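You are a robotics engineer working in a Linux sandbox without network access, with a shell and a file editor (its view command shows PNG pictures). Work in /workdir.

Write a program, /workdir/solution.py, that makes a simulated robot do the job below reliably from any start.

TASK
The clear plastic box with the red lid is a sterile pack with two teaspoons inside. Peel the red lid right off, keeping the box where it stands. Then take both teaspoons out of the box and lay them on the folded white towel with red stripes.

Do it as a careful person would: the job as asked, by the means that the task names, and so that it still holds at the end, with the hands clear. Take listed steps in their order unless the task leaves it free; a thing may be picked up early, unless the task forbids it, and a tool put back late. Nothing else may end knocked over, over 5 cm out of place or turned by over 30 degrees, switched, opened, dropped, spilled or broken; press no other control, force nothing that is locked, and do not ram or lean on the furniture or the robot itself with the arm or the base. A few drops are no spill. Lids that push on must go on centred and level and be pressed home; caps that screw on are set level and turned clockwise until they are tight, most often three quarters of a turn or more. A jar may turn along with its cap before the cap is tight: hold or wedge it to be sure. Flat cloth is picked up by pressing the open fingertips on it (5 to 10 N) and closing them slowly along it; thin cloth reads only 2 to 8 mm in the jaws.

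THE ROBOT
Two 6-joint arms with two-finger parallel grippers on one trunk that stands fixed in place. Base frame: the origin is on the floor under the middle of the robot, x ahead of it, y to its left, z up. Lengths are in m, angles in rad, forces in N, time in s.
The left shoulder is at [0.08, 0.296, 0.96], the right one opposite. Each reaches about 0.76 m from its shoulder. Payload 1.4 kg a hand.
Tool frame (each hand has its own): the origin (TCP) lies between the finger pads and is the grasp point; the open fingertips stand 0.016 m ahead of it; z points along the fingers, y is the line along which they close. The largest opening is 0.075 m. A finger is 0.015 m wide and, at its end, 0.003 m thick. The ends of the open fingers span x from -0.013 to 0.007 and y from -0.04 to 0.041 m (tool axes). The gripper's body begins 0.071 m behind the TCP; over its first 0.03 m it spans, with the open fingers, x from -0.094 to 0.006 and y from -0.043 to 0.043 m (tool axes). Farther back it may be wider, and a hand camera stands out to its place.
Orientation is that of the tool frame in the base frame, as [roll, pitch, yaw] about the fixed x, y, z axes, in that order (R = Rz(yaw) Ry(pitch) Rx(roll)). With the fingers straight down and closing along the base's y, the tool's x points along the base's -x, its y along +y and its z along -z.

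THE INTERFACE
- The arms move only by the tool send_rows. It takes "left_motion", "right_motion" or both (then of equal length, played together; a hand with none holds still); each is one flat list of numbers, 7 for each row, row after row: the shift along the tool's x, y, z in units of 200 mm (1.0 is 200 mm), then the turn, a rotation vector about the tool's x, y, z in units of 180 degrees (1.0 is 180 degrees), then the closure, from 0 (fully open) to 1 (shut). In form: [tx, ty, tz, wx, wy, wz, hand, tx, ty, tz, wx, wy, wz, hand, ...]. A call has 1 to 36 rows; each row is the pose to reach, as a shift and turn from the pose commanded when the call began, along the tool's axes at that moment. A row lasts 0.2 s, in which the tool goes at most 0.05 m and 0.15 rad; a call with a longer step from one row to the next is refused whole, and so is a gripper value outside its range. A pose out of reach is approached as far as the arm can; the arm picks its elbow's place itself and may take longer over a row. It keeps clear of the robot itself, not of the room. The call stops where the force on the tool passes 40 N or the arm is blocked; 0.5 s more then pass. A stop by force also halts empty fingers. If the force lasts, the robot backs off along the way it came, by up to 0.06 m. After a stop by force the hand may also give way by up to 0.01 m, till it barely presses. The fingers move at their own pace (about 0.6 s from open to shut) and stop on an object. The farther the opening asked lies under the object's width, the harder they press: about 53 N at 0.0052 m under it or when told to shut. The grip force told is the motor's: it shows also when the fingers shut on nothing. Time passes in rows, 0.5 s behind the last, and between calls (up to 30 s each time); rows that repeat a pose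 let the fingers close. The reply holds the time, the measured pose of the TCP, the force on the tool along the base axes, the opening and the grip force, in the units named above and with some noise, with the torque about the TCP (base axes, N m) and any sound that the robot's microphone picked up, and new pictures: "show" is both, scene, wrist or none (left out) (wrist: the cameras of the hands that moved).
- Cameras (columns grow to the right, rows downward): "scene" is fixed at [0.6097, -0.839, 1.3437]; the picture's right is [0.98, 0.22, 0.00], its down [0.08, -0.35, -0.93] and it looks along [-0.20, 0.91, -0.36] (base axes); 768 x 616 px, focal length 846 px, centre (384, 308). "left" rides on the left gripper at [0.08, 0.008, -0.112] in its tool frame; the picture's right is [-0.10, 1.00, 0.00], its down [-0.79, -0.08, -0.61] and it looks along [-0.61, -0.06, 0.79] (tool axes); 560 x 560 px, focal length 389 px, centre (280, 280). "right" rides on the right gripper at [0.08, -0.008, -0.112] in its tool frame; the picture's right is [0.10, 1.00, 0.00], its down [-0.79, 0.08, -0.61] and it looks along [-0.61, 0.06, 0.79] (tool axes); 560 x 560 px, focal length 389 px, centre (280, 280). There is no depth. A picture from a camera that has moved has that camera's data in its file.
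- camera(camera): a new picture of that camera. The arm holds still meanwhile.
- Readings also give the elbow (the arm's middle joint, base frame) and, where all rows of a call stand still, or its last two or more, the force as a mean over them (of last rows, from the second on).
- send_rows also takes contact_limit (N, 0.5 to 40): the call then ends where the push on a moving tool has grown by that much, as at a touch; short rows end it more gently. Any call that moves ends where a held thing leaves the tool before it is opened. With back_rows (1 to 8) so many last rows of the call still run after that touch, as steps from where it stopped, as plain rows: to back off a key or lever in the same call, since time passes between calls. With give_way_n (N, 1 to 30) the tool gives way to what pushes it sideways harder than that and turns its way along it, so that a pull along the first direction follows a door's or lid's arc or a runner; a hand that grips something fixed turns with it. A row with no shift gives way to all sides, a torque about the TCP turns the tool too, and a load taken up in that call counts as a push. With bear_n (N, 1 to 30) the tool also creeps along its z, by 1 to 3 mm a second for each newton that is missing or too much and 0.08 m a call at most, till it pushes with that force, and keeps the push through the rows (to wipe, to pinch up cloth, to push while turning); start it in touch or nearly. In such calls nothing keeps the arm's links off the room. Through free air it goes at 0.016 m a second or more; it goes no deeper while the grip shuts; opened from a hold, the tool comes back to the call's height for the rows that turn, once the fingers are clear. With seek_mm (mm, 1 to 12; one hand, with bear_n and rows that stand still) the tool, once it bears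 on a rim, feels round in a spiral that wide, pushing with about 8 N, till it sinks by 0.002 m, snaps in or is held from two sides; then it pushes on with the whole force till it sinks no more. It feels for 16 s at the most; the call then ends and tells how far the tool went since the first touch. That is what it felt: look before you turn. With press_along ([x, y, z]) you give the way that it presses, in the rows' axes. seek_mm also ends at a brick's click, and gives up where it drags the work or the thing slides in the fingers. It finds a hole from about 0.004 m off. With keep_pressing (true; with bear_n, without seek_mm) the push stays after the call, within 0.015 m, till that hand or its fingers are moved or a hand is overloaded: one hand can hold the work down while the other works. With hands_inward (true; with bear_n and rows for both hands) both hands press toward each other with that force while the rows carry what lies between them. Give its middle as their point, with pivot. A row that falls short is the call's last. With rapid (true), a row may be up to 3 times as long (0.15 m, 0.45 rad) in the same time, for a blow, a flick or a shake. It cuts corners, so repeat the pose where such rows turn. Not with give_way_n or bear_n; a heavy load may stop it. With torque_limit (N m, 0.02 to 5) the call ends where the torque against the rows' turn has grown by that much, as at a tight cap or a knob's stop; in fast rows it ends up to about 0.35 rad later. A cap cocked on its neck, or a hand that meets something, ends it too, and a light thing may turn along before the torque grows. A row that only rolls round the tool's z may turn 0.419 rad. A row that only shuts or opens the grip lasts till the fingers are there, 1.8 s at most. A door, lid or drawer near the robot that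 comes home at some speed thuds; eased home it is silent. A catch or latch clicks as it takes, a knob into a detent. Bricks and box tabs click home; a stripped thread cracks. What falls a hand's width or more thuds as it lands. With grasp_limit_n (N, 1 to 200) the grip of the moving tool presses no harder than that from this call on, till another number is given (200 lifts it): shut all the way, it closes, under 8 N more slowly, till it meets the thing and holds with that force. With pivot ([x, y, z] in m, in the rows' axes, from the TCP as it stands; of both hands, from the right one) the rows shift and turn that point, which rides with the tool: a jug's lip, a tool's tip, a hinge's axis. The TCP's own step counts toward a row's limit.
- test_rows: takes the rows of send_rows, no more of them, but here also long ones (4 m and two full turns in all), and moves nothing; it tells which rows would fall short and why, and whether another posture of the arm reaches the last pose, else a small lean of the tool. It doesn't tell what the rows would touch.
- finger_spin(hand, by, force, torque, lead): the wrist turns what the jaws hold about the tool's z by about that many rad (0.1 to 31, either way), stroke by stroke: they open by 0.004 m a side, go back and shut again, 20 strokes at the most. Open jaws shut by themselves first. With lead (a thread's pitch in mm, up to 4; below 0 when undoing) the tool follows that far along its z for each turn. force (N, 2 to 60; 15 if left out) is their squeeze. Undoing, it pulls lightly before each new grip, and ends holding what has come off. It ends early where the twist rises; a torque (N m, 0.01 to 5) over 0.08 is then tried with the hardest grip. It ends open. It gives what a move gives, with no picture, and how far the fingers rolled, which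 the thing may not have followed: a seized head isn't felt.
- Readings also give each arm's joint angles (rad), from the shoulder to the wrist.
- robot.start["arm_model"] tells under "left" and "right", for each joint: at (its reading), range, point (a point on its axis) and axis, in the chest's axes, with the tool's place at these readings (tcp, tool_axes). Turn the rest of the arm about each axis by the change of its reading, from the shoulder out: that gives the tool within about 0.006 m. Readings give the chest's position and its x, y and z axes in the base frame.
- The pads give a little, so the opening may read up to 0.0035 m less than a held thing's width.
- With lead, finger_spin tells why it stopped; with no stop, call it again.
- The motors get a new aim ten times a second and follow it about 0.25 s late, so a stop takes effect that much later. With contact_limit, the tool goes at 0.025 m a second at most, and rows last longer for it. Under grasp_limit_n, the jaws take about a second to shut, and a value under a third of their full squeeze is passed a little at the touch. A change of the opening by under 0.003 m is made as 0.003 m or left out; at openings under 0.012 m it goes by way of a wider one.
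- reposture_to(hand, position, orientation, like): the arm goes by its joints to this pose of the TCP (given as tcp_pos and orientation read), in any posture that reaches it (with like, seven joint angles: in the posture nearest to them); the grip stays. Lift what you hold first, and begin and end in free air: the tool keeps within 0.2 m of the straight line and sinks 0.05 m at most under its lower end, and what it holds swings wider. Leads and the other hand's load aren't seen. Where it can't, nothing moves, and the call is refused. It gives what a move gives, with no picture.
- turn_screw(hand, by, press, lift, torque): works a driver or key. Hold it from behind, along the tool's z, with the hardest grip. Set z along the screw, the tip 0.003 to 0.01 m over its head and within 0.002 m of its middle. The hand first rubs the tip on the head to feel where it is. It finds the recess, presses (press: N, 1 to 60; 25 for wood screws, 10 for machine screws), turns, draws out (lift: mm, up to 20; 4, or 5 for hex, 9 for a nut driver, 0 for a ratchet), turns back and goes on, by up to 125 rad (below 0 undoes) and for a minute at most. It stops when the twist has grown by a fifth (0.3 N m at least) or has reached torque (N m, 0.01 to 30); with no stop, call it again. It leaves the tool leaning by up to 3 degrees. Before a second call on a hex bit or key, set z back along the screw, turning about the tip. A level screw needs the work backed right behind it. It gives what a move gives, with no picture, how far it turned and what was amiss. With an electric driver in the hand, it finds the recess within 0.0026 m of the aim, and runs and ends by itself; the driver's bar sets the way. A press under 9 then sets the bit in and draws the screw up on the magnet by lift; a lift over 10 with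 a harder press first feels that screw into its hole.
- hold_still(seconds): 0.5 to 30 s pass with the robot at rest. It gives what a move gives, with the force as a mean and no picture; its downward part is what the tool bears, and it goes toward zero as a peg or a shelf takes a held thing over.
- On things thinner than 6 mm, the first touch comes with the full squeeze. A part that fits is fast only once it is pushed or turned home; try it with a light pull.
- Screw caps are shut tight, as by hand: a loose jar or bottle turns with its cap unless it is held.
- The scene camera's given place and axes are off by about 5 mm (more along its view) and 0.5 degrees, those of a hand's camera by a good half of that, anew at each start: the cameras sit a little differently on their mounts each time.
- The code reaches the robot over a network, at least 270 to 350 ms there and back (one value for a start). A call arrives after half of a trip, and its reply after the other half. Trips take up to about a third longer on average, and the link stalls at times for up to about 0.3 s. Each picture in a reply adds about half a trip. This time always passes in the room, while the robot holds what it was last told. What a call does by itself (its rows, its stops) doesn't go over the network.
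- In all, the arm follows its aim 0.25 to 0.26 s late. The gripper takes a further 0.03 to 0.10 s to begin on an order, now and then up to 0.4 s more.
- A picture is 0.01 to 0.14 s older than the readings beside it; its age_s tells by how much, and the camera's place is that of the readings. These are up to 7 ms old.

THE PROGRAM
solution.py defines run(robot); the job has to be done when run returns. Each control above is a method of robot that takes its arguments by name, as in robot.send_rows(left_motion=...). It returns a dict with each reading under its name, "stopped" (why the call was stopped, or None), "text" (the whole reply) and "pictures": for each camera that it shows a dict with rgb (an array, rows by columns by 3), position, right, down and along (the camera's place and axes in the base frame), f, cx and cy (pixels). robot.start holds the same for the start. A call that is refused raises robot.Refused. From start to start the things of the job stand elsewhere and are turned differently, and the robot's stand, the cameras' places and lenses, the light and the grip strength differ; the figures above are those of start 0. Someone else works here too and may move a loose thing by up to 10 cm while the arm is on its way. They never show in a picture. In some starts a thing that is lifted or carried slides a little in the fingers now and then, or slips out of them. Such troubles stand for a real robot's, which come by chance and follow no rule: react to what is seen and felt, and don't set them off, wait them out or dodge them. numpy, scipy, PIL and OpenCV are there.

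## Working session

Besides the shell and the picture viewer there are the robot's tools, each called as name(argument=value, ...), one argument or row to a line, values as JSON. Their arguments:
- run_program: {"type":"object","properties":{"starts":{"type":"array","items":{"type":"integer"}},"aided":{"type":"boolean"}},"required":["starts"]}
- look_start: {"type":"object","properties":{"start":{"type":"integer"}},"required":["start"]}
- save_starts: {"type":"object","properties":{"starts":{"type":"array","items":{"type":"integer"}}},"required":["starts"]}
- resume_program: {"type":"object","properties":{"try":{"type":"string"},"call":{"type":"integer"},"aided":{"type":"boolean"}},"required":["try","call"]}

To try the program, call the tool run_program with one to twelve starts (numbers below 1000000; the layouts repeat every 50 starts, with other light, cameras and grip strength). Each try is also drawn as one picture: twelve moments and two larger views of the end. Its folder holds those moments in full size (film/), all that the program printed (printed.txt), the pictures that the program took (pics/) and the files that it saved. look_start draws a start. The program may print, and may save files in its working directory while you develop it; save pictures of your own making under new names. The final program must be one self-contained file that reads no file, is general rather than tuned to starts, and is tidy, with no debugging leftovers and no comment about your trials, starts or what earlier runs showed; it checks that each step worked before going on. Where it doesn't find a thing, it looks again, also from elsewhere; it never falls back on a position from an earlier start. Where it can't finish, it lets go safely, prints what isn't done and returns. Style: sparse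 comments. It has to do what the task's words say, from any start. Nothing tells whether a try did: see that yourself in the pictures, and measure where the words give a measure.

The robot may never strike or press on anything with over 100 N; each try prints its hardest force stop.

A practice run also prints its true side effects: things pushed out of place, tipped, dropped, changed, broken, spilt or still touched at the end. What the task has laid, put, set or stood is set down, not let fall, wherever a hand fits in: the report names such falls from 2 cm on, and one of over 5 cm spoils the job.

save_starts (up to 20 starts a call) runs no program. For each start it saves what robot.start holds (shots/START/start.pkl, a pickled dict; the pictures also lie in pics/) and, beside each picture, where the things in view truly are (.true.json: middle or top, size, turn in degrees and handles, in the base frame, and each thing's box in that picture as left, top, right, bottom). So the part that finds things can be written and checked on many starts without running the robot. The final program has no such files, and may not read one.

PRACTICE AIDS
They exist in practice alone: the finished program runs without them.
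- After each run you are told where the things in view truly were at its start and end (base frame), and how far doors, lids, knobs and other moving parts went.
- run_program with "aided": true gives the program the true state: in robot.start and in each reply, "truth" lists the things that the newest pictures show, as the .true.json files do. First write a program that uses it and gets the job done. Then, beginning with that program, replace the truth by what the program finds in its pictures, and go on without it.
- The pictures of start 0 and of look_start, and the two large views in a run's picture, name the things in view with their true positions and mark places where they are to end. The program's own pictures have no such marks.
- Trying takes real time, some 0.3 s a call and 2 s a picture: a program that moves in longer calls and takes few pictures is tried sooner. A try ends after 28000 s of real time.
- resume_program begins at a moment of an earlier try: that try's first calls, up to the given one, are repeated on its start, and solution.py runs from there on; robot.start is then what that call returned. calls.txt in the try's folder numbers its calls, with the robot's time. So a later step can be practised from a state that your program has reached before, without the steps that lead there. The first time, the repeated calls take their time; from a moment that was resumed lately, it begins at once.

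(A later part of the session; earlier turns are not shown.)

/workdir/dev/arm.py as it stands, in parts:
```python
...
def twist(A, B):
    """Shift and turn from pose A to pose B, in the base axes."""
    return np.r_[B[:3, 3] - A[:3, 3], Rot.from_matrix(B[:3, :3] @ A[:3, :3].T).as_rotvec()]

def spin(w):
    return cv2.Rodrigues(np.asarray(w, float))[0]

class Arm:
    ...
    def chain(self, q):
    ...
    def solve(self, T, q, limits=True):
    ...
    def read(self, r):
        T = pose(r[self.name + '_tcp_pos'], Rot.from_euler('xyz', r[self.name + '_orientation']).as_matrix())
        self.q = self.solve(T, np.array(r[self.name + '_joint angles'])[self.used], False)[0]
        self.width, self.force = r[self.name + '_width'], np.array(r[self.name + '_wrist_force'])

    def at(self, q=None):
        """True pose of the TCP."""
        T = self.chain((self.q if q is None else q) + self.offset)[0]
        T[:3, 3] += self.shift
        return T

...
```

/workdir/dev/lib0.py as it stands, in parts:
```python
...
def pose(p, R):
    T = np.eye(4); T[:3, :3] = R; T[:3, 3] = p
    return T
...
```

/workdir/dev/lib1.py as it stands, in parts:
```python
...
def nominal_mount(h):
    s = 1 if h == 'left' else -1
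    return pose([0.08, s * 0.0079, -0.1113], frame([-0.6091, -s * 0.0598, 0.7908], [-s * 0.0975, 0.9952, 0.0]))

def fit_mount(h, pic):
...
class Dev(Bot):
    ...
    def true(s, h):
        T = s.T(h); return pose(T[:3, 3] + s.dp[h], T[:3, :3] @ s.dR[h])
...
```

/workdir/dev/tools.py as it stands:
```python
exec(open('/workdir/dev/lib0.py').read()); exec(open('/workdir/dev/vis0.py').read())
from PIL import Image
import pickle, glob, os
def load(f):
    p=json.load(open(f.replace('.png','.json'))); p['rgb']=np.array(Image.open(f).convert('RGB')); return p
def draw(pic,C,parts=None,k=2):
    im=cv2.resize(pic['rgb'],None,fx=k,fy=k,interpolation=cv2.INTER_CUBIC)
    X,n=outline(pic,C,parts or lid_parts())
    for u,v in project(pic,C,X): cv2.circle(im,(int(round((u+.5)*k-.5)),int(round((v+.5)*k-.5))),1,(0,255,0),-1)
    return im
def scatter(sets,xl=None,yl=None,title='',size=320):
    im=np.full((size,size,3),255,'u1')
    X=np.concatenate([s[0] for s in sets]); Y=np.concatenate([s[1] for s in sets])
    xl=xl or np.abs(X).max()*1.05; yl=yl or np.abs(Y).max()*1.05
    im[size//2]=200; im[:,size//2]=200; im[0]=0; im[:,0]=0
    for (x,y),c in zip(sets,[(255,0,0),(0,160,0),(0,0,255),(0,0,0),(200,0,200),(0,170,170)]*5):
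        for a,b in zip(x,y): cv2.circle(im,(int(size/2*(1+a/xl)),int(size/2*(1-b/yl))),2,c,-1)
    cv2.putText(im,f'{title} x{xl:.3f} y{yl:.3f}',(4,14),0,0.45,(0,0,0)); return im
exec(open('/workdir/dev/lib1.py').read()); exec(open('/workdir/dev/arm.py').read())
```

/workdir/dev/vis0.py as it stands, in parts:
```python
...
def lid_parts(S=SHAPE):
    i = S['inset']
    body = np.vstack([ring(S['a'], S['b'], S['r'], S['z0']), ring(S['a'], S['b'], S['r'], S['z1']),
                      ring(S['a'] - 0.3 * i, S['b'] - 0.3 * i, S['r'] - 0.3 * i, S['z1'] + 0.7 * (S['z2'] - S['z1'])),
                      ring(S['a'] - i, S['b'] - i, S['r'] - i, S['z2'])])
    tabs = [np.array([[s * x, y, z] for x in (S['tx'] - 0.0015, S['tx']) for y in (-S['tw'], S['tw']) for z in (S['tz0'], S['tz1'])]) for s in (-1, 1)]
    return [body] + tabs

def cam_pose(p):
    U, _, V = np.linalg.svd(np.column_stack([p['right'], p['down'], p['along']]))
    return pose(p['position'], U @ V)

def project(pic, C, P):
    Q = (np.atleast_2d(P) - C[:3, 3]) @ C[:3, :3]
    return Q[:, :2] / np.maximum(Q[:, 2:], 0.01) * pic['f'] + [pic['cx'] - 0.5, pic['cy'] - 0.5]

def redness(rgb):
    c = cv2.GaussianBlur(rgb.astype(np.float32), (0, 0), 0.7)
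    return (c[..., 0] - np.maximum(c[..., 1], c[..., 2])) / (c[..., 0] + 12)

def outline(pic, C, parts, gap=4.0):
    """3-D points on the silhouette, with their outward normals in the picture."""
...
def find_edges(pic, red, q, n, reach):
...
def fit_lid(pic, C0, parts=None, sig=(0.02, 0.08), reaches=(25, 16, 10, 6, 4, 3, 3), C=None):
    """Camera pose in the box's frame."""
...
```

run_program(
  starts=[0],
  aided=true,
)

```text
start 0: the program ran to its end; ended at 48 s after 25 calls; force stops 0; side effects: food box is still touched; food box/cap is still touched; picture: runs/015_start0/film.png
truly, at the start (base frame, m): food box middle [0.5, 0.08, 0.93], turned 0.0 degrees; teaspoon middle [0.5, 0.092, 0.912], turned 1.0 degrees; folded tea towel middle [0.527, -0.12, 0.908], turned 149.0 degrees; teaspoon middle [0.5, 0.068, 0.911], turned 1.0 degrees; lid middle [0.5, 0.08, 0.959], turned 0.0 degrees; cutlery drawer middle [0.573, 0.356, 0.726], slid to 0.0 (shut 0.0, open 0.42); mug middle [0.67, 0.265, 0.947], turned -150.0 degrees; mug middle [0.68, 0.14, 0.947], turned 160.0 degrees; crockery cupboard door middle [0.377, -0.232, 0.475], turned to 0.0 degrees (shut 0.0, open 100.0)
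truly, at the end (base frame, m): food box middle [0.503, 0.081, 0.93], turned 1.0 degrees; teaspoon middle [0.503, 0.093, 0.911], turned 2.0 degrees; folded tea towel middle [0.527, -0.12, 0.908], turned 149.0 degrees; teaspoon middle [0.504, 0.068, 0.911], turned 2.0 degrees; lid middle [0.504, 0.082, 0.975], turned 1.0 degrees; mug middle [0.68, 0.14, 0.947], turned 160.0 degrees; mug middle [0.67, 0.265, 0.947], turned -150.0 degrees; dish cloth middle [0.785, -0.085, 0.906], its own corners [[0.692, -0.228, 0.903], [0.698, -0.228, 0.909], [0.73, 0.072, 0.909], [0.727, 0.071, 0.903]], 52% lying open; side plate middle [0.72, 0.435, 0.91], turned -90.0 degrees
truly, parts that move: cutlery drawer slides from 0 (shut) to 420 (open) mm: 0 at the start, 0 to 0 on the way, 0 at the end; crockery cupboard door turns from 0 (shut) to 100 (open) degrees: 0 at the start, 0 to 0 on the way, 0 at the end
9] w=0.0751 g=0.0 
[32.0] move left p=[-65.8   8.4   9.2] err=[ 1.6 -1.3  1.8] lead=[ 0.7  1.  -3.4] F=[-2.2  0.6  1.6] w=0.0751 g=0.1 
[34.6] jaws left p=[-66.6   8.4   5.7] lead=[1.4 1.  0.1] F=[-1.5  1.   2.6] w=0.0635 g=12.4 
      T: food box [0.5, 0.08, 0.93] y0 t0; teaspoon [0.5, 0.093, 0.911] y1 t22; teaspoon [0.5, 0.068, 0.911] y1 t10; lid [0.5, 0.08, 0.959] y0 t0
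[36.4] jaws left p=[-66.3   8.3   5.6] lead=[1.1 1.1 0.2] F=[-2.8  1.2  2. ] w=0.0629 g=51.0 
      T: food box [0.5, 0.08, 0.93] y0 t0; teaspoon [0.5, 0.092, 0.911] y1 t22; teaspoon [0.5, 0.067, 0.911] y1 t10; lid [0.5, 0.08, 0.959] y0 t0
[37.9] move right p=[-51.2 -86.   70.5] err=[ 1.5  0.3 -2.4] lead=[-2.6  1.  -3.2] F=[2.3 0.2 0.6] w=0.0446 g=0.0 
    look q=0.91 m=0.27 change=[-0.7  1.1 -0.6] [ 0.2 -0.2 -0.8] offset=[-0.1  0.8  0.1  0.8  2.1  1.4] [2.9 3.2 1.2]
[40.5] move right p=[-46.  -57.4  63.3] err=[1.7 0.3 1.2] lead=[ 0.3  2.1 -2.2] F=[-4.1 -1.3  0.3] w=0.0446 g=0.0 
      T: food box [0.5, 0.08, 0.93] y0 t0; teaspoon [0.5, 0.092, 0.911] y1 t21; teaspoon [0.5, 0.067, 0.911] y1 t10; lid [0.5, 0.08, 0.959] y0 t0
[42.4] jaws right p=[-43.9 -56.8  64. ] lead=[-1.8  1.5 -2.9] F=[-0.7 -1.4  1. ] w=0.0165 g=52.8 
      T: food box [0.501, 0.081, 0.931] y1 t1; teaspoon [0.501, 0.093, 0.912] y2 t19; teaspoon [0.501, 0.068, 0.912] y2 t15; lid [0.501, 0.081, 0.96] y1 t1
[44.2] both left p=[-67.    8.1   4.3] lead=[-17.1  12.9 -48.6] F=[0.1 0.5 5.6] w=0.0621 g=48.1 
     e [-0.0006  0.0313  0.0232  0.1279  0.0028 -0.017 ] q [ 0.5647  0.3609  2.6448 -1.2882  1.7544 -0.0548]
[44.2] both right p=[-43.3 -57.6  64.4] lead=[ 0.   2.1 11.7] F=[-0.5  0.3 -2.4] w=0.0165 g=52.9 
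     e [ 0.0017 -0.0104 -0.0081 -0.024  -0.0168  0.0107] q [ 0.3616  0.5508  1.844  -0.3785  0.5624  1.1345]
[47.2] both left p=[-66.7   9.7   4.9] lead=[0. 0. 0.] F=[ 0.5 -0.1  0.1] w=0.0594 g=46.1 stopped in row 4 (left hand): the arm was blocked; the commanded pose is now the measured one
     ['heard: pop']
      T: food box [0.504, 0.081, 0.931] y1 t1; teaspoon [0.503, 0.093, 0.912] y2 t19; teaspoon [0.504, 0.068, 0.912] y2 t19; lid [0.504, 0.082, 0.975] y1 t1
     e [0. 0. 0. 0. 0. 0.] q [ 0.5642  0.3712  2.6504 -1.317   1.7593 -0.0658]
[47.2] both right p=[-40.3 -56.7  77.3] lead=[0. 0. 0.] F=[-0.6  0.3  0.1] w=0.0162 g=53.0 stopped in row 4 (left hand): the arm was blocked; the commanded pose is now the measured one
     ['heard: pop']
     e [0. 0. 0. 0. 0. 0.] q [ 0.3584  0.5446  1.8211 -0.388   0.5419  1.1385]
```

```bash
cd /workdir && cat runs/015_start0/printed.txt | cut -c1-250 | sed -n '/jaws right/,$p' | sed 's/; teaspoon.*; lid/; lid/' | head -22
```

```text
[42.4] jaws right p=[-43.9 -56.8  64. ] lead=[-1.8  1.5 -2.9] F=[-0.7 -1.4  1. ] w=0.0165 g=52.8 
      T: food box [0.501, 0.081, 0.931] y1 t1; lid [0.501, 0.081, 0.96] y1 t1
[44.2] both left p=[-67.    8.1   4.3] lead=[-17.1  12.9 -48.6] F=[0.1 0.5 5.6] w=0.0621 g=48.1 
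     e [-0.0006  0.0313  0.0232  0.1279  0.0028 -0.017 ] q [ 0.5647  0.3609  2.6448 -1.2882  1.7544 -0.0548]
[44.2] both right p=[-43.3 -57.6  64.4] lead=[ 0.   2.1 11.7] F=[-0.5  0.3 -2.4] w=0.0165 g=52.9 
     e [ 0.0017 -0.0104 -0.0081 -0.024  -0.0168  0.0107] q [ 0.3616  0.5508  1.844  -0.3785  0.5624  1.1345]
[47.2] both left p=[-66.7   9.7   4.9] lead=[0. 0. 0.] F=[ 0.5 -0.1  0.1] w=0.0594 g=46.1 stopped in row 4 (left hand): the arm was blocked; the commanded pose is now the measured one
     ['heard: pop']
      T: food box [0.504, 0.081, 0.931] y1 t1; lid [0.504, 0.082, 0.975] y1 t1
     e [0. 0. 0. 0. 0. 0.] q [ 0.5642  0.3712  2.6504 -1.317   1.7593 -0.0658]
[47.2] both right p=[-40.3 -56.7  77.3] lead=[0. 0. 0.] F=[-0.6  0.3  0.1] w=0.0162 g=53.0 stopped in row 4 (left hand): the arm was blocked; the commanded pose is now the measured one
     ['heard: pop']
     e [0. 0. 0. 0. 0. 0.] q [ 0.3584  0.5446  1.8211 -0.388   0.5419  1.1385]
```

```bash
cd /workdir && ls runs/013_start0/pics/*_left.png runs/015_start0/pics/*_left.png | tr '\n' ' '; cat > dev/v2.py <<'EOF'
exec(open('/workdir/dev/tools.py').read())
import sys
start=pickle.load(open('/workdir/shots/0/start.pkl','rb'))
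B=pose([0.5,0.08,0.9],np.eye(3))
L=Arm('left',start); L.offset=np.radians([0.9,-1.1,0.3,-2,1.4,4.2]); L.shift=np.array([-9.7,-0.5,-4.1])/1000
M=nominal_mount('left'); M[:3,3]=[0.0752,0.0105,-0.1109]
p0=start['pictures']['left']; L.read(start); Mrep=np.linalg.inv(L.chain(L.q)[0])@cam_pose(p0); print('reported mount',Mrep[:3,3], np.degrees(twist(nominal_mount('left'),Mrep)[3:]))
ims=[]
for f in sorted(glob.glob('/workdir/runs/013_start0/pics/*_left.png'))[1:]+sorted(glob.glob('/workdir/runs/015_start0/pics/*_left.png'))[4:6]:
    p=load(f); T=cam_pose(p)@np.linalg.inv(Mrep)
    L.q=L.solve(T,np.array([0.4,0.4,2.4,-1.0,1.8,0]),False)[0]
    C0=np.linalg.inv(B)@L.at()@M
    C,q,m=fit_lid(p,C0,sig=(0.005,0.015),reaches=(16,10,6,4,3,3))
    fm=fit_mount('left',p)
    if C is not None:
        d=twist(C0@np.linalg.inv(M),C@np.linalg.inv(M)); print(f[-12:],round(q,2),round(m,2),d[:3]*1000,np.degrees(d[3:]),'mount',fm[0][:3,3],round(fm[1],2),round(fm[2],1))
        ims.append(cv2.resize(draw(p,C)[0:700,200:900],(450,450)))
Image.fromarray(np.vstack([np.hstack(ims[:4]),np.hstack((ims[4:]+[ims[0]*0]*4)[:4])])).save('/workdir/pics/m.png')
EOF
python3 dev/v2.py
```

```text
runs/013_start0/pics/000_left.png runs/013_start0/pics/009_left.png runs/013_start0/pics/010_left.png runs/013_start0/pics/012_left.png runs/013_start0/pics/013_left.png runs/013_start0/pics/014_left.png runs/013_start0/pics/016_left.png runs/015_start0/pics/000_left.png runs/015_start0/pics/009_left.png runs/015_start0/pics/010_left.png runs/015_start0/pics/012_left.png runs/015_start0/pics/013_left.png runs/015_start0/pics/014_left.png runs/015_start0/pics/031_left.png runs/015_start0/pics/032_left.png reported mount [ 0.0797  0.0082 -0.1117] [-0.0462 -0.0263  0.0132]
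009_left.png 0.97 0.1 [-0.0535 -0.8815  1.8904] [-0.5916 -0.0241 -0.3497] mount [ 0.0752  0.0105 -0.1109] 0.86 1.0
010_left.png 0.82 0.12 [ 0.1503  0.4232 -0.4926] [-0.5027 -0.0403 -0.1766] mount [ 0.0725  0.0123 -0.1021] 0.53 5.3
012_left.png 0.85 0.12 [-0.2586 -0.3624  0.3427] [-0.025  -0.0292  0.057 ] mount [ 0.0723  0.0118 -0.1004] 0.6 4.2
013_left.png 0.41 0.23 [-3.2302  6.0201 -1.0244] [ 0.0795 -2.507  -2.0539] mount [ 0.075   0.0108 -0.111 ] 0.81 1.6
014_left.png 0.22 0.11 [-0.4937  1.7842  4.8261] [-0.4984 -0.2151  0.0032] mount [ 0.0794 -0.0005 -0.1015] 0.48 22.5
013_left.png 0.39 0.15 [-10.6426  10.3606   6.383 ] [ 0.8804  4.4857 -2.699 ] mount [ 0.0754  0.0105 -0.1107] 0.78 1.1
014_left.png 0.25 0.05 [-3.228   3.0877  6.728 ] [-0.1921 -0.3841 -0.0646] mount [0.001  0.0735 0.0016] 0.4 1420.3
```

View /workdir/pics/m.png

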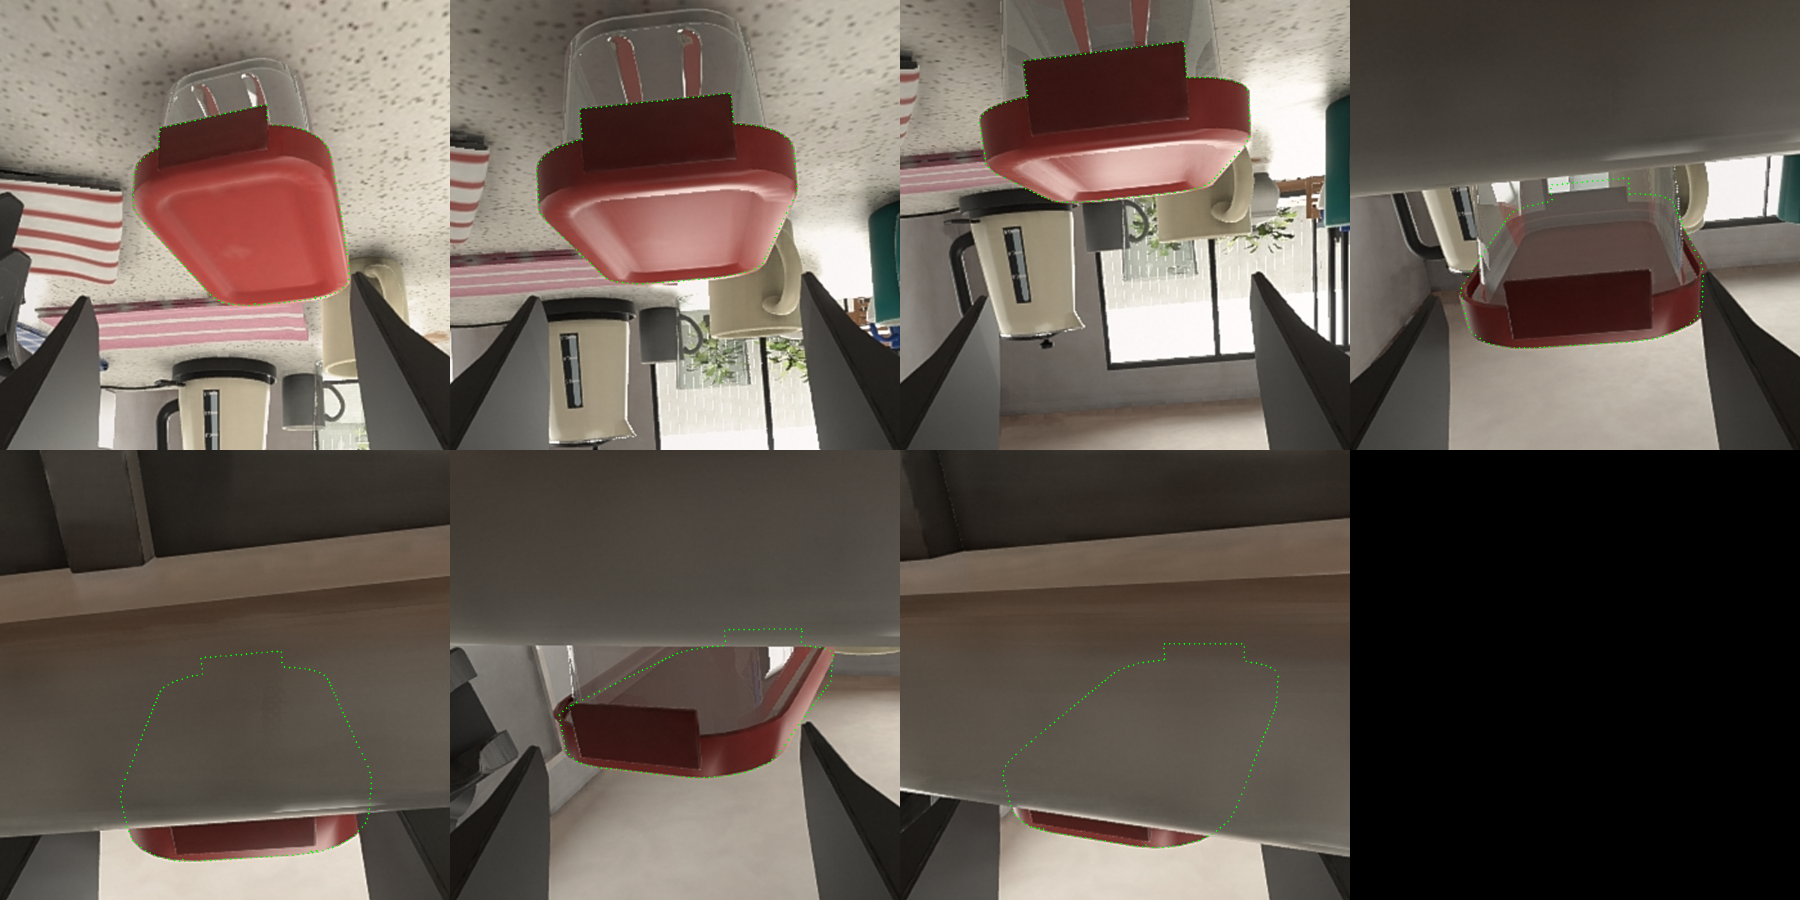

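```bash
cd /workdir && cat > dev/g1.py <<'EOF'
exec(open('/workdir/dev/tools.py').read())
import sys
data={}
for st in (0,1,2):
    start=pickle.load(open(f'/workdir/shots/{st}/start.pkl','rb'))
    c=[t for t in json.load(open(f'/workdir/shots/{st}/pics/000_scene.true.json'))['things'] if t['name']=='lid'][0]['centre']
    B=pose([c[0],c[1],0.9],np.eye(3))
    for h in ('left','right'):
        A=Arm(h,start); A.read(start); Mrep=np.linalg.inv(A.chain(A.q)[0])@cam_pose(start['pictures'][h])
        views=[]; last=None; prev=None
        for f in sorted(glob.glob(f'/workdir/runs/006_start{st}/pics/*_{h}.png'))[1:]:
            p=load(f); T=cam_pose(p)@np.linalg.inv(Mrep)
            q,err=A.solve(T,A.q if prev is None else prev,True); q,err=A.solve(T,q,False); prev=q
            C0=np.linalg.inv(B)@cam_pose(p)
            if last is not None: C0=np.linalg.inv(B)@pose(C0[:3,3]+B[:3,3]+last[:3],spin(last[3:])@C0[:3,:3])
            C,Q,m=fit_lid(p,C0,reaches=(40,25,16,10,6,4,3,3) if last is None else (16,10,6,4,3,3),sig=(0.02,0.08) if last is None else (0.005,0.02))
            fm=fit_mount(h,p)
            if C is None: print(st,h,f[-13:],'none'); continue
            d=twist(cam_pose(p),B@C)
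            with np.printoptions(precision=1): print(st,h,f[-13:],round(Q,2),round(m,2),d[:3]*1000,np.degrees(d[3:]),np.round(q,2)*10,fm[0][:3,3]*1000,round(fm[1],2))
            if Q>0.7:
                last=d
                X,n=outline(p,C,lid_parts()); e,ok=find_edges(p,redness(p['rgb']),project(p,C,X),n,3)
                views.append(dict(f=f,q=q,X=X[ok],n=n[ok],e=e[ok],C=C,pic={k:p[k] for k in ('f','cx','cy')},fm=fm))
        data[st,h]=(start,B,Mrep,views)
pickle.dump(data,open('/workdir/dev/g1.pkl','wb'))
EOF
python3 dev/g1.py
```

```text
0 left /003_left.png 0.95 0.11 [ -6.4 -10.9   0.5] [-3.8 -2.3  2.9] [ 6.1 -0.1 16.3  9.4 17.6  2.8] [  75.1   10.5 -110.8] 0.86
0 left /005_left.png 0.91 0.13 [ -4.9 -10.1  -3.3] [-4.1 -3.3  3.2] [ 6.4  2.5 13.7 10.7 19.1  4.9] [  75.2   10.6 -111. ] 0.91
0 left /006_left.png 0.77 0.3 [ -5.4 -10.1  -2.9] [-3.9 -3.5  2.9] [ 5.6  4.2 12.1 10.5 18.7  4.1] [  75.2   10.6 -111.1] 0.92
0 left /007_left.png 0.52 0.38 [-4.8 -9.8 -2.7] [-3.6 -3.6  2.9] [ 5.2  5.2 11.4 10.1 18.6  3.9] [  75.2   10.6 -111. ] 0.91
0 left /009_left.png 0.58 0.26 [-7.2 -9.7 -3.1] [-3.5 -2.5  3.1] [ 4.9  5.1 10.1 11.6 15.9 -0.1] [  75.2   10.7 -111.2] 0.92
0 left /010_left.png 0.81 0.11 [ -5.3 -11.2   0.8] [-4.8 -2.9  2.6] [ 7.3  0.6 17.7  6.6 21.1  4.6] [  72.5   12.3 -102.1] 0.54
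0 left /011_left.png 0.84 0.12 [ -6.7 -12.8   4. ] [-5.4 -2.6  2. ] [ 8.2 -1.  21.   2.4 22.9  3.7] [  72.1   11.8 -100.1] 0.59
0 left /013_left.png 0.75 0.27 [ -8.3 -12.6   4.8] [-5.6 -2.4  1.8] [ 8.2 -0.8 22.   1.1 22.8  3.6] [  72.5   12.4 -101.6] 0.6
0 left /014_left.png 0.74 0.17 [-10.9 -10.4  11.9] [-5.8 -0.8  1. ] [ 9.4 -1.  24.9 -4.6 24.9  1.7] [  73.    11.9 -104.2] 0.67
0 left /015_left.png 0.45 0.19 [-10.1 -11.    3.5] [-6.2 -3.6  0.5] [ 8.9  0.2 25.4 -7.  24.4  1.2] [  74.2   10.8 -107.4] 0.69
0 left /017_left.png 0.86 0.12 [-8.2 -8.1  5.2] [-4.4 -1.6  1.8] [ 4.7 -1.4 19.3  4.9 16.  -0.9] [  74.4   10.  -107.2] 0.72
0 left /018_left.png 0.8 0.11 [-7.4 -4.3 -0.5] [-4.3 -1.1  2.6] [ 3.1  1.3 15.6  8.9 12.2 -5.1] [  75.2   10.5 -110.7] 0.91
0 left /020_left.png 0.88 0.1 [-5.7 -9.5 -1.6] [-5.4 -3.3  2.3] [ 8.2  3.4 12.7 10.9 22.3  7.4] [  69.6   12.8 -102.4] 0.52
0 left /021_left.png 0.93 0.09 [ -6.9 -11.3  -0.1] [-3.8 -2.3  2.9] [ 5.8  0.5 15.4 10.2 17.5  2.1] [  75.1   10.6 -111.1] 0.88
1 left /003_left.png 0.9 0.11 [0.5 0.3 0.2] [2.7 1.2 0.2] [ 3.9  0.8 15.4  9.3 16.5  1.1] [  80.2    7.4 -112.2] 0.89
1 left /005_left.png 0.82 0.09 [ 0.5  0.5 -3.8] [2.6 0.5 0.4] [ 4.7  2.3 13.8  9.3 18.   4.1] [  80.1    7.3 -111.9] 0.88
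1 left /006_left.png 0.67 0.11 [ 0.4 -1.2 -3.5] [2.4 0.6 0.3] [ 4.2  4.1 12.1  9.1 17.7  3.6] [  80.2    7.3 -112. ] 0.86
1 left /007_left.png 0.44 0.15 [ 0.4 -1.2 -3.1] [2.3 0.6 0.4] [ 3.8  5.2 11.3  8.8 17.5  3.4] [  80.2    7.3 -111.9] 0.88
1 left /009_left.png 0.63 0.18 [ 1.1 -0.7  0.2] [2.2 1.3 0.1] [ 3.4  5.3  9.7 10.9 14.9 -0.7] [  80.2    7.3 -112.1] 0.91
1 left /010_left.png 0.78 0.1 [ 1.9  1.2 -4.2] [2.8 1.  0.6] [ 5.4 -0.1 18.7  4.5 19.5  3.8] [ 76.   10.  -96.9] 0.59
1 left /012_left.png 0.7 0.11 [ 1.5  0.6 -5.9] [2.8 0.9 1.2] [ 6.1 -1.8 21.9  0.4 20.9  3. ] [ 76.1  10.3 -98. ] 0.65
1 left /013_left.png 0.8 0.15 [-1.7  1.7 -5.7] [2.6 0.6 0.6] [ 6.1 -1.4 22.9 -0.9 20.8  3.1] [ 76.1  10.1 -97.4] 0.63
1 left /014_left.png 0.65 0.21 [-1.3  3.6  1. ] [2.7 3.4 1. ] [ 7.  -1.9 25.4 -5.6 22.2  1.8] [  78.4    8.5 -105.7] 0.69
1 left /016_left.png 0.38 0.22 [-1.4  3.2 -9.4] [1.9 0.8 1. ] [ 6.  -1.2 27.  -9.3 20.1  0.2] [  80.     7.3 -111.6] 0.83
1 left /017_left.png 0.9 0.31 [ 0.1  0.5 -3.5] [1.4 1.5 0.6] [ 2.3 -1.5 21.4  0.2 13.  -3.3] [  79.8    6.8 -110.3] 0.76
1 left /018_left.png 0.76 0.13 [ 1.4  1.6 -2.5] [ 0.5  1.8 -0. ] [ 1.2  3.1 13.2  9.3 10.6 -6. ] [  80.2    7.3 -111.5] 0.85
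1 left /020_left.png 0.79 0.1 [ 1.3  4.2 -4.4] [2.3 0.4 0. ] [ 6.4  2.1 14.7  8.  21.1  6.4] [  69.5   10.4 -103.4] 0.47
1 left /021_left.png 0.92 0.1 [-0.3 -1.7 -0.9] [2.8 1.  0.1] [ 3.9  0.6 15.4  9.2 16.2  1.3] [  80.     7.3 -112. ] 0.86
1 right 024_right.png 0.94 0.11 [-0.1  2.6  5.4] [ 1.2 -3.9  1.8] [ 6.8  2.9 13.3  7.4 14.9 -0.8] [  80.2   -9.6 -119.4] 0.56
1 right 026_right.png 0.89 0.1 [-1.4  3.4  4.5] [ 1.  -4.1  2. ] [ 6.5  4.3 13.   6.  14.7 -0.5] [  77.5  -11.4 -111.1] 0.59
1 right 027_right.png 0.77 0.18 [-14.9  -4.7   1.8] [-0.3 -5.1  1.9] [ 3.3  2.8 17.   2.1  9.3 12.6] [  79.3  -10.9 -109.6] 0.55
1 right 029_right.png 0.83 0.23 [-13.6  -5.   -3. ] [ 0.6 -5.5  1.3] [ 3.3  5.4 14.7  3.   7.2 10.7] [ 226.7 -473.7  199.7] -0.09
1 right 030_right.png 0.81 0.14 [-16.   -6.6  -3.2] [ 0.3 -5.8  1.1] [ 3.   6.  16.3 -1.2  6.3 12.2] [  88.9   -4.7 -131. ] -0.0
1 right 031_right.png 0.82 0.14 [-14.9  -8.7  -4.5] [ 0.5 -5.8  0.8] [ 3.6  7.2 15.2 -1.9  6.7 12.7] [  90.6   -5.2 -130.9] 0.07
1 right 033_right.png 0.72 0.11 [-14.5  -7.5  -4.9] [ 0.6 -5.9  0.6] [ 3.8  7.5 15.2 -2.3  6.9 12.8] [  81.    -3.2 -127.3] 0.13
1 right 034_right.png 0.79 0.09 [-13.4  -7.4  -6.4] [ 1.3 -5.8  1. ] [ 3.6  9.2 11.6  1.8  4.5 10.3] [  89.8   -4.9 -130. ] 0.49
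1 right 035_right.png none
1 right 037_right.png none
2 left /003_left.png 0.93 0.08 [-0.9  7.5  0. ] [ 2.   0.1 -2.2] [ 4.5 -1.  17.3  9.3 16.7  1.6] [  82.4   10.9 -111.4] 0.87
2 left /005_left.png 0.91 0.15 [-3.   6.5 -4.7] [ 2.2 -0.2 -1.9] [ 5.4  0.7 15.7  9.4 18.7  5. ] [  82.5   11.  -111.3] 0.89
2 left /006_left.png 0.92 0.17 [-2.8  5.3 -4.3] [ 2.1 -0.1 -2.2] [ 4.7  2.4 14.5  8.9 18.2  4.4] [  82.6   11.  -111.4] 0.9
2 left /007_left.png 0.56 0.32 [-2.7  5.4 -3.7] [ 2.2  0.  -2.3] [ 4.3  3.3 14.1  8.3 18.   4. ] [  82.6   11.  -111.3] 0.92
2 left /009_left.png 0.61 0.28 [5.8 6.5 8.8] [ 1.7  2.3 -2.4] [ 3.9  3.3 12.8 10.1 15.4  0.1] [  82.4   10.9 -111.2] 0.93
2 left /010_left.png 0.85 0.09 [-1.9  6.3 -5.1] [ 3.   0.  -1.3] [ 6.5 -1.9 20.6  4.6 20.6  5. ] [ 78.7  12.2 -99. ] 0.67
2 left /011_left.png 0.83 0.1 [-0.5  4.7 -5.1] [ 3.6 -0.  -0.4] [ 7.3 -3.2 22.9  1.5 22.1  4.1] [  79.4   12.7 -100.8] 0.69
2 left /013_left.png 0.82 0.22 [-3.1  6.3 -7.9] [ 3.3 -1.2 -1.1] [ 7.2 -3.  23.9  0.2 22.   4. ] [  79.5   12.7 -100.9] 0.67
2 left /014_left.png 0.74 0.17 [-2.1  7.5  0.5] [ 3.9  1.6 -0.5] [ 8.4 -3.4 26.2 -4.1 23.8  2.7] [  81.1   11.5 -106. ] 0.73
2 left /015_left.png 0.47 0.23 [ 0.8 10.6 -6.9] [ 3.3 -0.9 -1.1] [ 6.8 -3.5 28.6 -8.5 20.8  0.4] [  82.3   10.9 -111.3] 0.85
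2 left /017_left.png 0.92 0.08 [ 0.6  6.4 -1.9] [ 2.7 -0.4 -1.6] [ 4.7 -3.1 21.8  2.5 17.2 -0.2] [  79.3   12.8 -101.4] 0.7
2 left /018_left.png 0.92 0.33 [ 5.2  8.2 -4.5] [-0.5 -0.5 -2.2] [ 1.6  0.1 16.7  8.8 11.3 -5.3] [  82.5   10.9 -111.2] 0.91
2 left /019_left.png 0.84 0.08 [-4.   8.3 -5.3] [ 2.4  0.2 -1.9] [ 7.4  1.3 15.6  9.  21.9  7.6] [  73.8   13.3 -102.3] 0.53
2 left /021_left.png 0.92 0.08 [-1.6  5.7 -0.9] [ 2.1 -0.  -2.1] [ 4.6 -1.1 17.1  9.3 16.8  2.1] [  82.5   10.7 -111. ] 0.87
2 right 023_right.png 1.0 0.13 [ 1.9  0.5 -0.7] [-1.9  1.2 -0.4] [ 7.5  1.4 15.3  6.9 15.5 -0.2] [  78.    -4.5 -109.9] 0.83
2 right 025_right.png 0.97 0.09 [ 2.2  0.7 -2.1] [-2.   1.  -0.6] [ 7.6  2.3 15.7  4.3 15.3 -0.1] [  77.6   -4.8 -111.2] 0.77
2 right 026_right.png 0.75 0.09 [7.6 4.1 0.4] [-1.5  1.6 -0.7] [ 4.1  0.6 19.8  0.3  9.8 12.7] [  76.7   -5.6 -104.1] 0.52
2 right 028_right.png 0.94 0.1 [6.9 4.6 0.9] [-1.1  1.7 -0.7] [ 3.9  3.  18.3  0.6  7.5 10.8] [  91.   -15.9 -112.2] 0.39
2 right 029_right.png 0.9 0.15 [7.1 4.7 1.2] [-0.9  1.6 -0.8] [ 3.6  3.8 19.8 -3.9  6.6 12.3] [240.4 319.1 157.8] 0.2
2 right 030_right.png 0.86 0.11 [8.4 3.  0.3] [-1.   1.6 -1.1] [ 4.2  4.8 19.1 -4.5  7.1 12.6] [ 55.6 308.5  16.1] 0.22
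2 right 032_right.png 0.89 0.18 [8.2 2.  0.9] [-1.2  1.5 -1.2] [ 4.5  5.3 19.2 -5.2  7.3 12.8] [ -33.6 -425.9    2. ] 0.18
2 right 033_right.png 0.82 0.11 [6.3 2.9 2.3] [-1.1  1.7 -0.5] [ 4.2  6.7 16.3 -2.   4.7 10.5] [  95.3  -13.  -130.7] 0.14
2 right 034_right.png 0.77 0.08 [6.8 2.8 0.8] [-1.2  1.6 -0.9] [ 4.3  6.4 13.1  5.4  6.5  7.3] [ 112.2  -10.2 -138.9] 0.36
2 right 036_right.png 0.72 0.11 [8.3 2.8 0.8] [-1.4  1.6 -1. ] [ 4.1  0.5 19.9  0.2  9.8 12.5] [-130.7 -164.9  -92.6] 0.14
```

```bash
cd /workdir && cat > dev/g2.py <<'EOF'
exec(open('/workdir/dev/tools.py').read())
data=pickle.load(open('/workdir/dev/g1.pkl','rb'))
def frames(A,q):
    T=np.eye(4); ax=[];pt=[]
    for a,p,angle in zip(A.axis,A.point,q-A.zero):
        ax.append(T[:3,:3]@a); pt.append(T[:3,:3]@p+T[:3,3]); R=spin(a*angle); T=T@pose(p-R@p,R)
    return T@A.tool,np.array(ax),np.array(pt)
def grav(A,q):
    T,ax,pt=frames(A,q)
    ms=[(1,(pt[1]+pt[2])/2,1.2),(2,(pt[2]+pt[3])/2,1.0),(3,(pt[3]+pt[4])/2,0.45),(4,(pt[4]+pt[5])/2,0.4),(5,(T@[-0.035,0,-0.09,1])[:3],0.6)]
    return np.array([sum(ax[j]@np.cross(c-pt[j],[0,0,-9.8*m]) for k,c,m in ms if k>=j) for j in range(6)])
for key,(start,B,Mrep,views) in data.items():
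    if len(views)<6: continue
    h=key[1]; A=Arm(h,start)
    M0=max([v['fm'] for v in views],key=lambda t:t[1])[0]
    for v in views: v['g']=grav(A,v['q'])
    g0=np.mean([v['g'] for v in views],0)
    for name,sg in [('off',dict(sh=1e-5,c=1e-6,mt=0.001,mr=0.006,br=1e-5)),('off+sh',dict(sh=0.01,c=1e-6,mt=0.001,mr=0.006,br=1e-5)),('off+mount',dict(sh=1e-5,c=1e-6,mt=0.01,mr=0.03,br=1e-5)),('off+grav',dict(sh=1e-5,c=0.01,mt=0.001,mr=0.006,br=1e-5)),('all',dict(sh=0.01,c=0.01,mt=0.001,mr=0.006,br=0.01))]:
        sig=np.r_[[0.05]*6,[sg['sh']]*3,[sg['c']]*6,[sg['mt']]*3,[sg['mr']]*3,[sg['br']]*3]
        def cam(x,v):
            T=pose(x[6:9],spin(x[21:24]))@A.chain(v['q']+x[:6]+x[9:15]*v['g'])[0]
            return np.linalg.inv(B)@T@M0@pose(x[15:18],spin(x[18:21]))
        def res(y):
            x=y*sig
            return np.r_[np.concatenate([(((project(v['pic'],cam(x,v),v['X'])-v['e'])*v['n']).sum(1))[::3]*0.5 for v in views]),y]
        r=least_squares(res,np.zeros(len(sig)),loss='soft_l1',max_nfev=25); x=r.x*sig
        D=np.array([twist(cam(x,v)@np.linalg.inv(M0),v['C']@np.linalg.inv(M0)) for v in views])
        with np.printoptions(precision=1):
            print(key,name,'px %.2f'%(2*np.median(np.abs(r.fun[:-len(sig)]))),'med',np.median(np.abs(D[:,:3]),0)*1000,'off',np.degrees(x[:6]),'sh',x[6:9]*1000,'c',x[9:15]*1000,'m',x[15:18]*1000,np.degrees(x[18:21]),np.degrees(x[21:]))
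EOF
time python3 dev/g2.py
```

```text
(0, 'left') off px 2.02 med [2.5 2.2 1.7] off [ 1.8 -2.4  1.3 -2.3 -0.   4.8] sh [-0.  0.  0.] c [ 0.  0. -0. -0.  0. -0.] m [ 7.9 -5.  -2.2] [ 0.1  0.2 -0.3] [-0. -0.  0.]
(0, 'left') off+sh px 0.74 med [0.6 0.8 0.5] off [ 0.6 -0.1  0.8 -3.8 -0.8  4.7] sh [-12.9   7.5   3.2] c [-0.  0. -0.  0. -0. -0.] m [-0.7 -1.   0.1] [-0.5  0.4  0.9] [ 0. -0.  0.]
(0, 'left') off+mount px 2.06 med [2.6 2.4 1.6] off [ 1.9 -2.3  1.2 -2.3  0.   3.8] sh [-0.  0.  0.] c [ 0.  0. -0. -0.  0.  0.] m [ 6.5 -5.5 -2.4] [ 0.1  0.7 -1.2] [-0. -0.  0.]
(0, 'left') off+grav px 0.94 med [0.6 2.1 1.4] off [ 0.6 -4.3  2.  -2.6 -0.7  4.1] sh [-0.  0.  0.] c [ 0.   4.7  2.1 -7.3 30.6  0.2] m [-0.2 -0.3 -3.1] [-0.5  0.4  0.3] [ 0. -0.  0.]
(0, 'left') all px 0.67 med [0.6 1.3 0.7] off [ 0.6  0.2  1.6 -4.2 -0.9  4.8] sh [-0.9  6.1  2.8] c [ 0.   0.5 -2.2  5.9 -3.2 -0.1] m [-0.7 -0.5 -0.2] [-0.3  0.3  0.8] [-0.1 -0.7  0. ]
(1, 'left') off px 1.01 med [2.  0.7 1.8] off [-0.3  1.6 -0.8  2.   0.6 -0.4] sh [ 0. -0. -0.] c [-0. -0.  0.  0. -0.  0.] m [-1.8 -0.1  2.3] [-1.3  0.   0.7] [ 0.  0. -0.]
(1, 'left') off+sh px 0.61 med [0.6 0.6 0.4] off [-0.1  0.   0.   2.1  1.2 -0.7] sh [ 5.2 -4.7 -2.9] c [ 0. -0.  0.  0.  0.  0.] m [-0.1 -0.1  0.1] [-0.4  0.   0.1] [ 0. -0. -0.]
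(1, 'left') off+mount px 1.00 med [2.1 0.7 1.9] off [-0.4  1.6 -0.8  2.1  0.6 -0.6] sh [ 0. -0.  0.] c [-0. -0.  0.  0. -0.  0.] m [-2.9 -0.5  2.5] [-1.4  0.2  0.7] [ 0.  0. -0.]
(1, 'left') off+grav px 0.51 med [0.9 0.7 0.4] off [ 0.2  2.2 -0.9  2.   1.2 -0.5] sh [-0. -0. -0.] c [-0.  -2.4  0.8 -5.4 -1.4  0.2] m [-0.2 -0.1  1.5] [-0.6  0.1  0.2] [ 0. -0.  0.]
(1, 'left') all px 0.52 med [0.8 0.7 0.2] off [-0.2  2.1 -1.2  2.   1.2 -0.7] sh [ 2.6  0.3 -2. ] c [ 0.  -2.2  1.4 -4.9 -1.1  0.3] m [0.1 0.1 1.6] [-0.6 -0.  -0. ] [ 0.2 -0.2 -0. ]
(1, 'right') off px 0.81 med [2.7 2.5 1.4] off [ 1.  -0.5  0.7 -3.6 -0.5 -2.6] sh [-0. -0.  0.] c [ 0.  0.  0. -0.  0. -0.] m [ -0.4   2.4 -11.9] [-0.1  0.2  0.3] [ 0. -0. -0.]
(1, 'right') off+sh px 0.61 med [1.3 1.6 1.2] off [-1.2  1.2 -2.8 -1.9 -1.4 -2.8] sh [-27.1   3.6  -0.3] c [ 0.  0.  0.  0. -0.  0.] m [ 0.4  0.8 -0.6] [ 0.6 -0.1 -0.3] [-0. -0. -0.]
(1, 'right') off+mount px 0.77 med [2.7 2.  1.7] off [ 1.1 -0.4  0.4 -3.3 -0.3 -2.1] sh [-0. -0.  0.] c [-0.  0.  0. -0. -0.  0.] m [ -2.1   3.3 -13.2] [ 0.1  0.7 -0.1] [ 0. -0. -0.]
(1, 'right') off+grav px 0.81 med [2.7 2.4 1.3] off [ 0.6 -4.   4.1 -3.2 -0.8 -2.8] sh [-0. -0.  0.] c [  0.    3.3  -3.3 -12.8 -21.5   2.1] m [ 0.7  2.7 -4.4] [-0.1  0.3 -0. ] [-0. -0. -0.]
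(1, 'right') all px 0.60 med [1.1 1.4 0.5] off [-1.2  0.6 -2.6 -1.9 -1.6 -2.2] sh [-7.4 -3.7 -4.8] c [ -0.    0.7   3.5 -12.6 -23.8  -0.3] m [0.2 1.3 0. ] [ 0.4 -0.1 -0.1] [-0.5 -1.  -0.2]
(2, 'left') off px 0.74 med [0.8 0.7 0.8] off [ 0.1  0.3  0.2  0.4 -0.4 -1.3] sh [ 0. -0. -0.] c [-0. -0.  0.  0. -0.  0.] m [-0.7  0.9  0.5] [-0.4  0.2  1.4] [ 0.  0. -0.]
(2, 'left') off+sh px 0.66 med [0.5 0.8 0.8] off [ 0.9  0.2  0.1  0.6 -0.4 -0.7] sh [3.4 5.1 0.4] c [ 0. -0. -0.  0. -0. -0.] m [-0.7  0.5  0.1] [-0.4  0.2  1.7] [ 0. -0. -0.]
(2, 'left') off+mount px 0.75 med [0.8 0.5 0.8] off [ 0.1  0.3  0.2  0.4 -0.4 -1.6] sh [ 0. -0. -0.] c [ 0. -0. -0.  0. -0. -0.] m [-1.6  1.   0.5] [-0.4  0.4  1.3] [ 0.  0. -0.]
(2, 'left') off+grav px 0.69 med [0.8 0.6 1. ] off [ 0.3  0.4  0.4  0.3 -0.2 -1.7] sh [0. 0. 0.] c [-0.  -0.4 -1.3  4.3  0.8  0.1] m [-0.3  0.6  0.7] [-0.3  0.4  1. ] [-0.  0. -0.]
(2, 'left') all px 0.62 med [0.7 0.8 1. ] off [ 1.   1.3  0.5  0.3 -0.5 -0.5] sh [5.8 6.2 1.7] c [ 0.  -0.9 -2.   3.5 -4.6  0. ] m [-0.8  0.1  0.4] [-0.5  0.2  1.9] [-0.1 -0.3 -0.1]
(2, 'right') off px 0.82 med [1.  1.3 0.4] off [-0.9  0.7 -0.6  1.9 -0.2  0.2] sh [0. 0. 0.] c [-0.  0.  0.  0.  0. -0.] m [ 1.7 -0.8  4.9] [ 0.4 -0.  -0.6] [-0. -0.  0.]
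(2, 'right') off+sh px 0.81 med [1.1 0.9 0.2] off [-0.7  0.6 -0.3  1.8  0.1 -0. ] sh [1.9 1.2 1. ] c [ 0.  0.  0.  0.  0. -0.] m [ 1.3 -0.4  3.4] [ 0.3  0.  -0.3] [-0. -0. -0.]
(2, 'right') off+mount px 0.78 med [0.9 1.6 0.3] off [-0.9  0.7 -0.4  1.6 -0.3 -0. ] sh [-0. -0. -0.] c [-0.  0.  0.  0.  0.  0.] m [ 2.8 -1.   5.6] [ 0.3 -0.3 -0.5] [-0. -0. -0.]
(2, 'right') off+grav px 0.59 med [0.8 1.6 0.9] off [-1.2 -1.2 -1.   1.2 -1.   0.2] sh [ 0.  0. -0.] c [ 0.   2.7  2.7 15.3  4.2 -2.2] m [ 1.5 -1.2  8.6] [ 0.4 -0.1 -1.1] [-0.  0.  0.]
(2, 'right') all px 0.64 med [0.5 1.4 0.7] off [-1.8 -2.5  0.   1.4 -1.1  0.2] sh [ 7.4 -3.9 -6.2] c [-0.   3.2  3.   9.3  2.1 -2.4] m [ 1.  -0.9  9.4] [ 0.2 -0.1 -0.5] [-0.6 -0.5  0. ]
real	0m13.352s
user	0m23.628s
sys	0m0.049s
```

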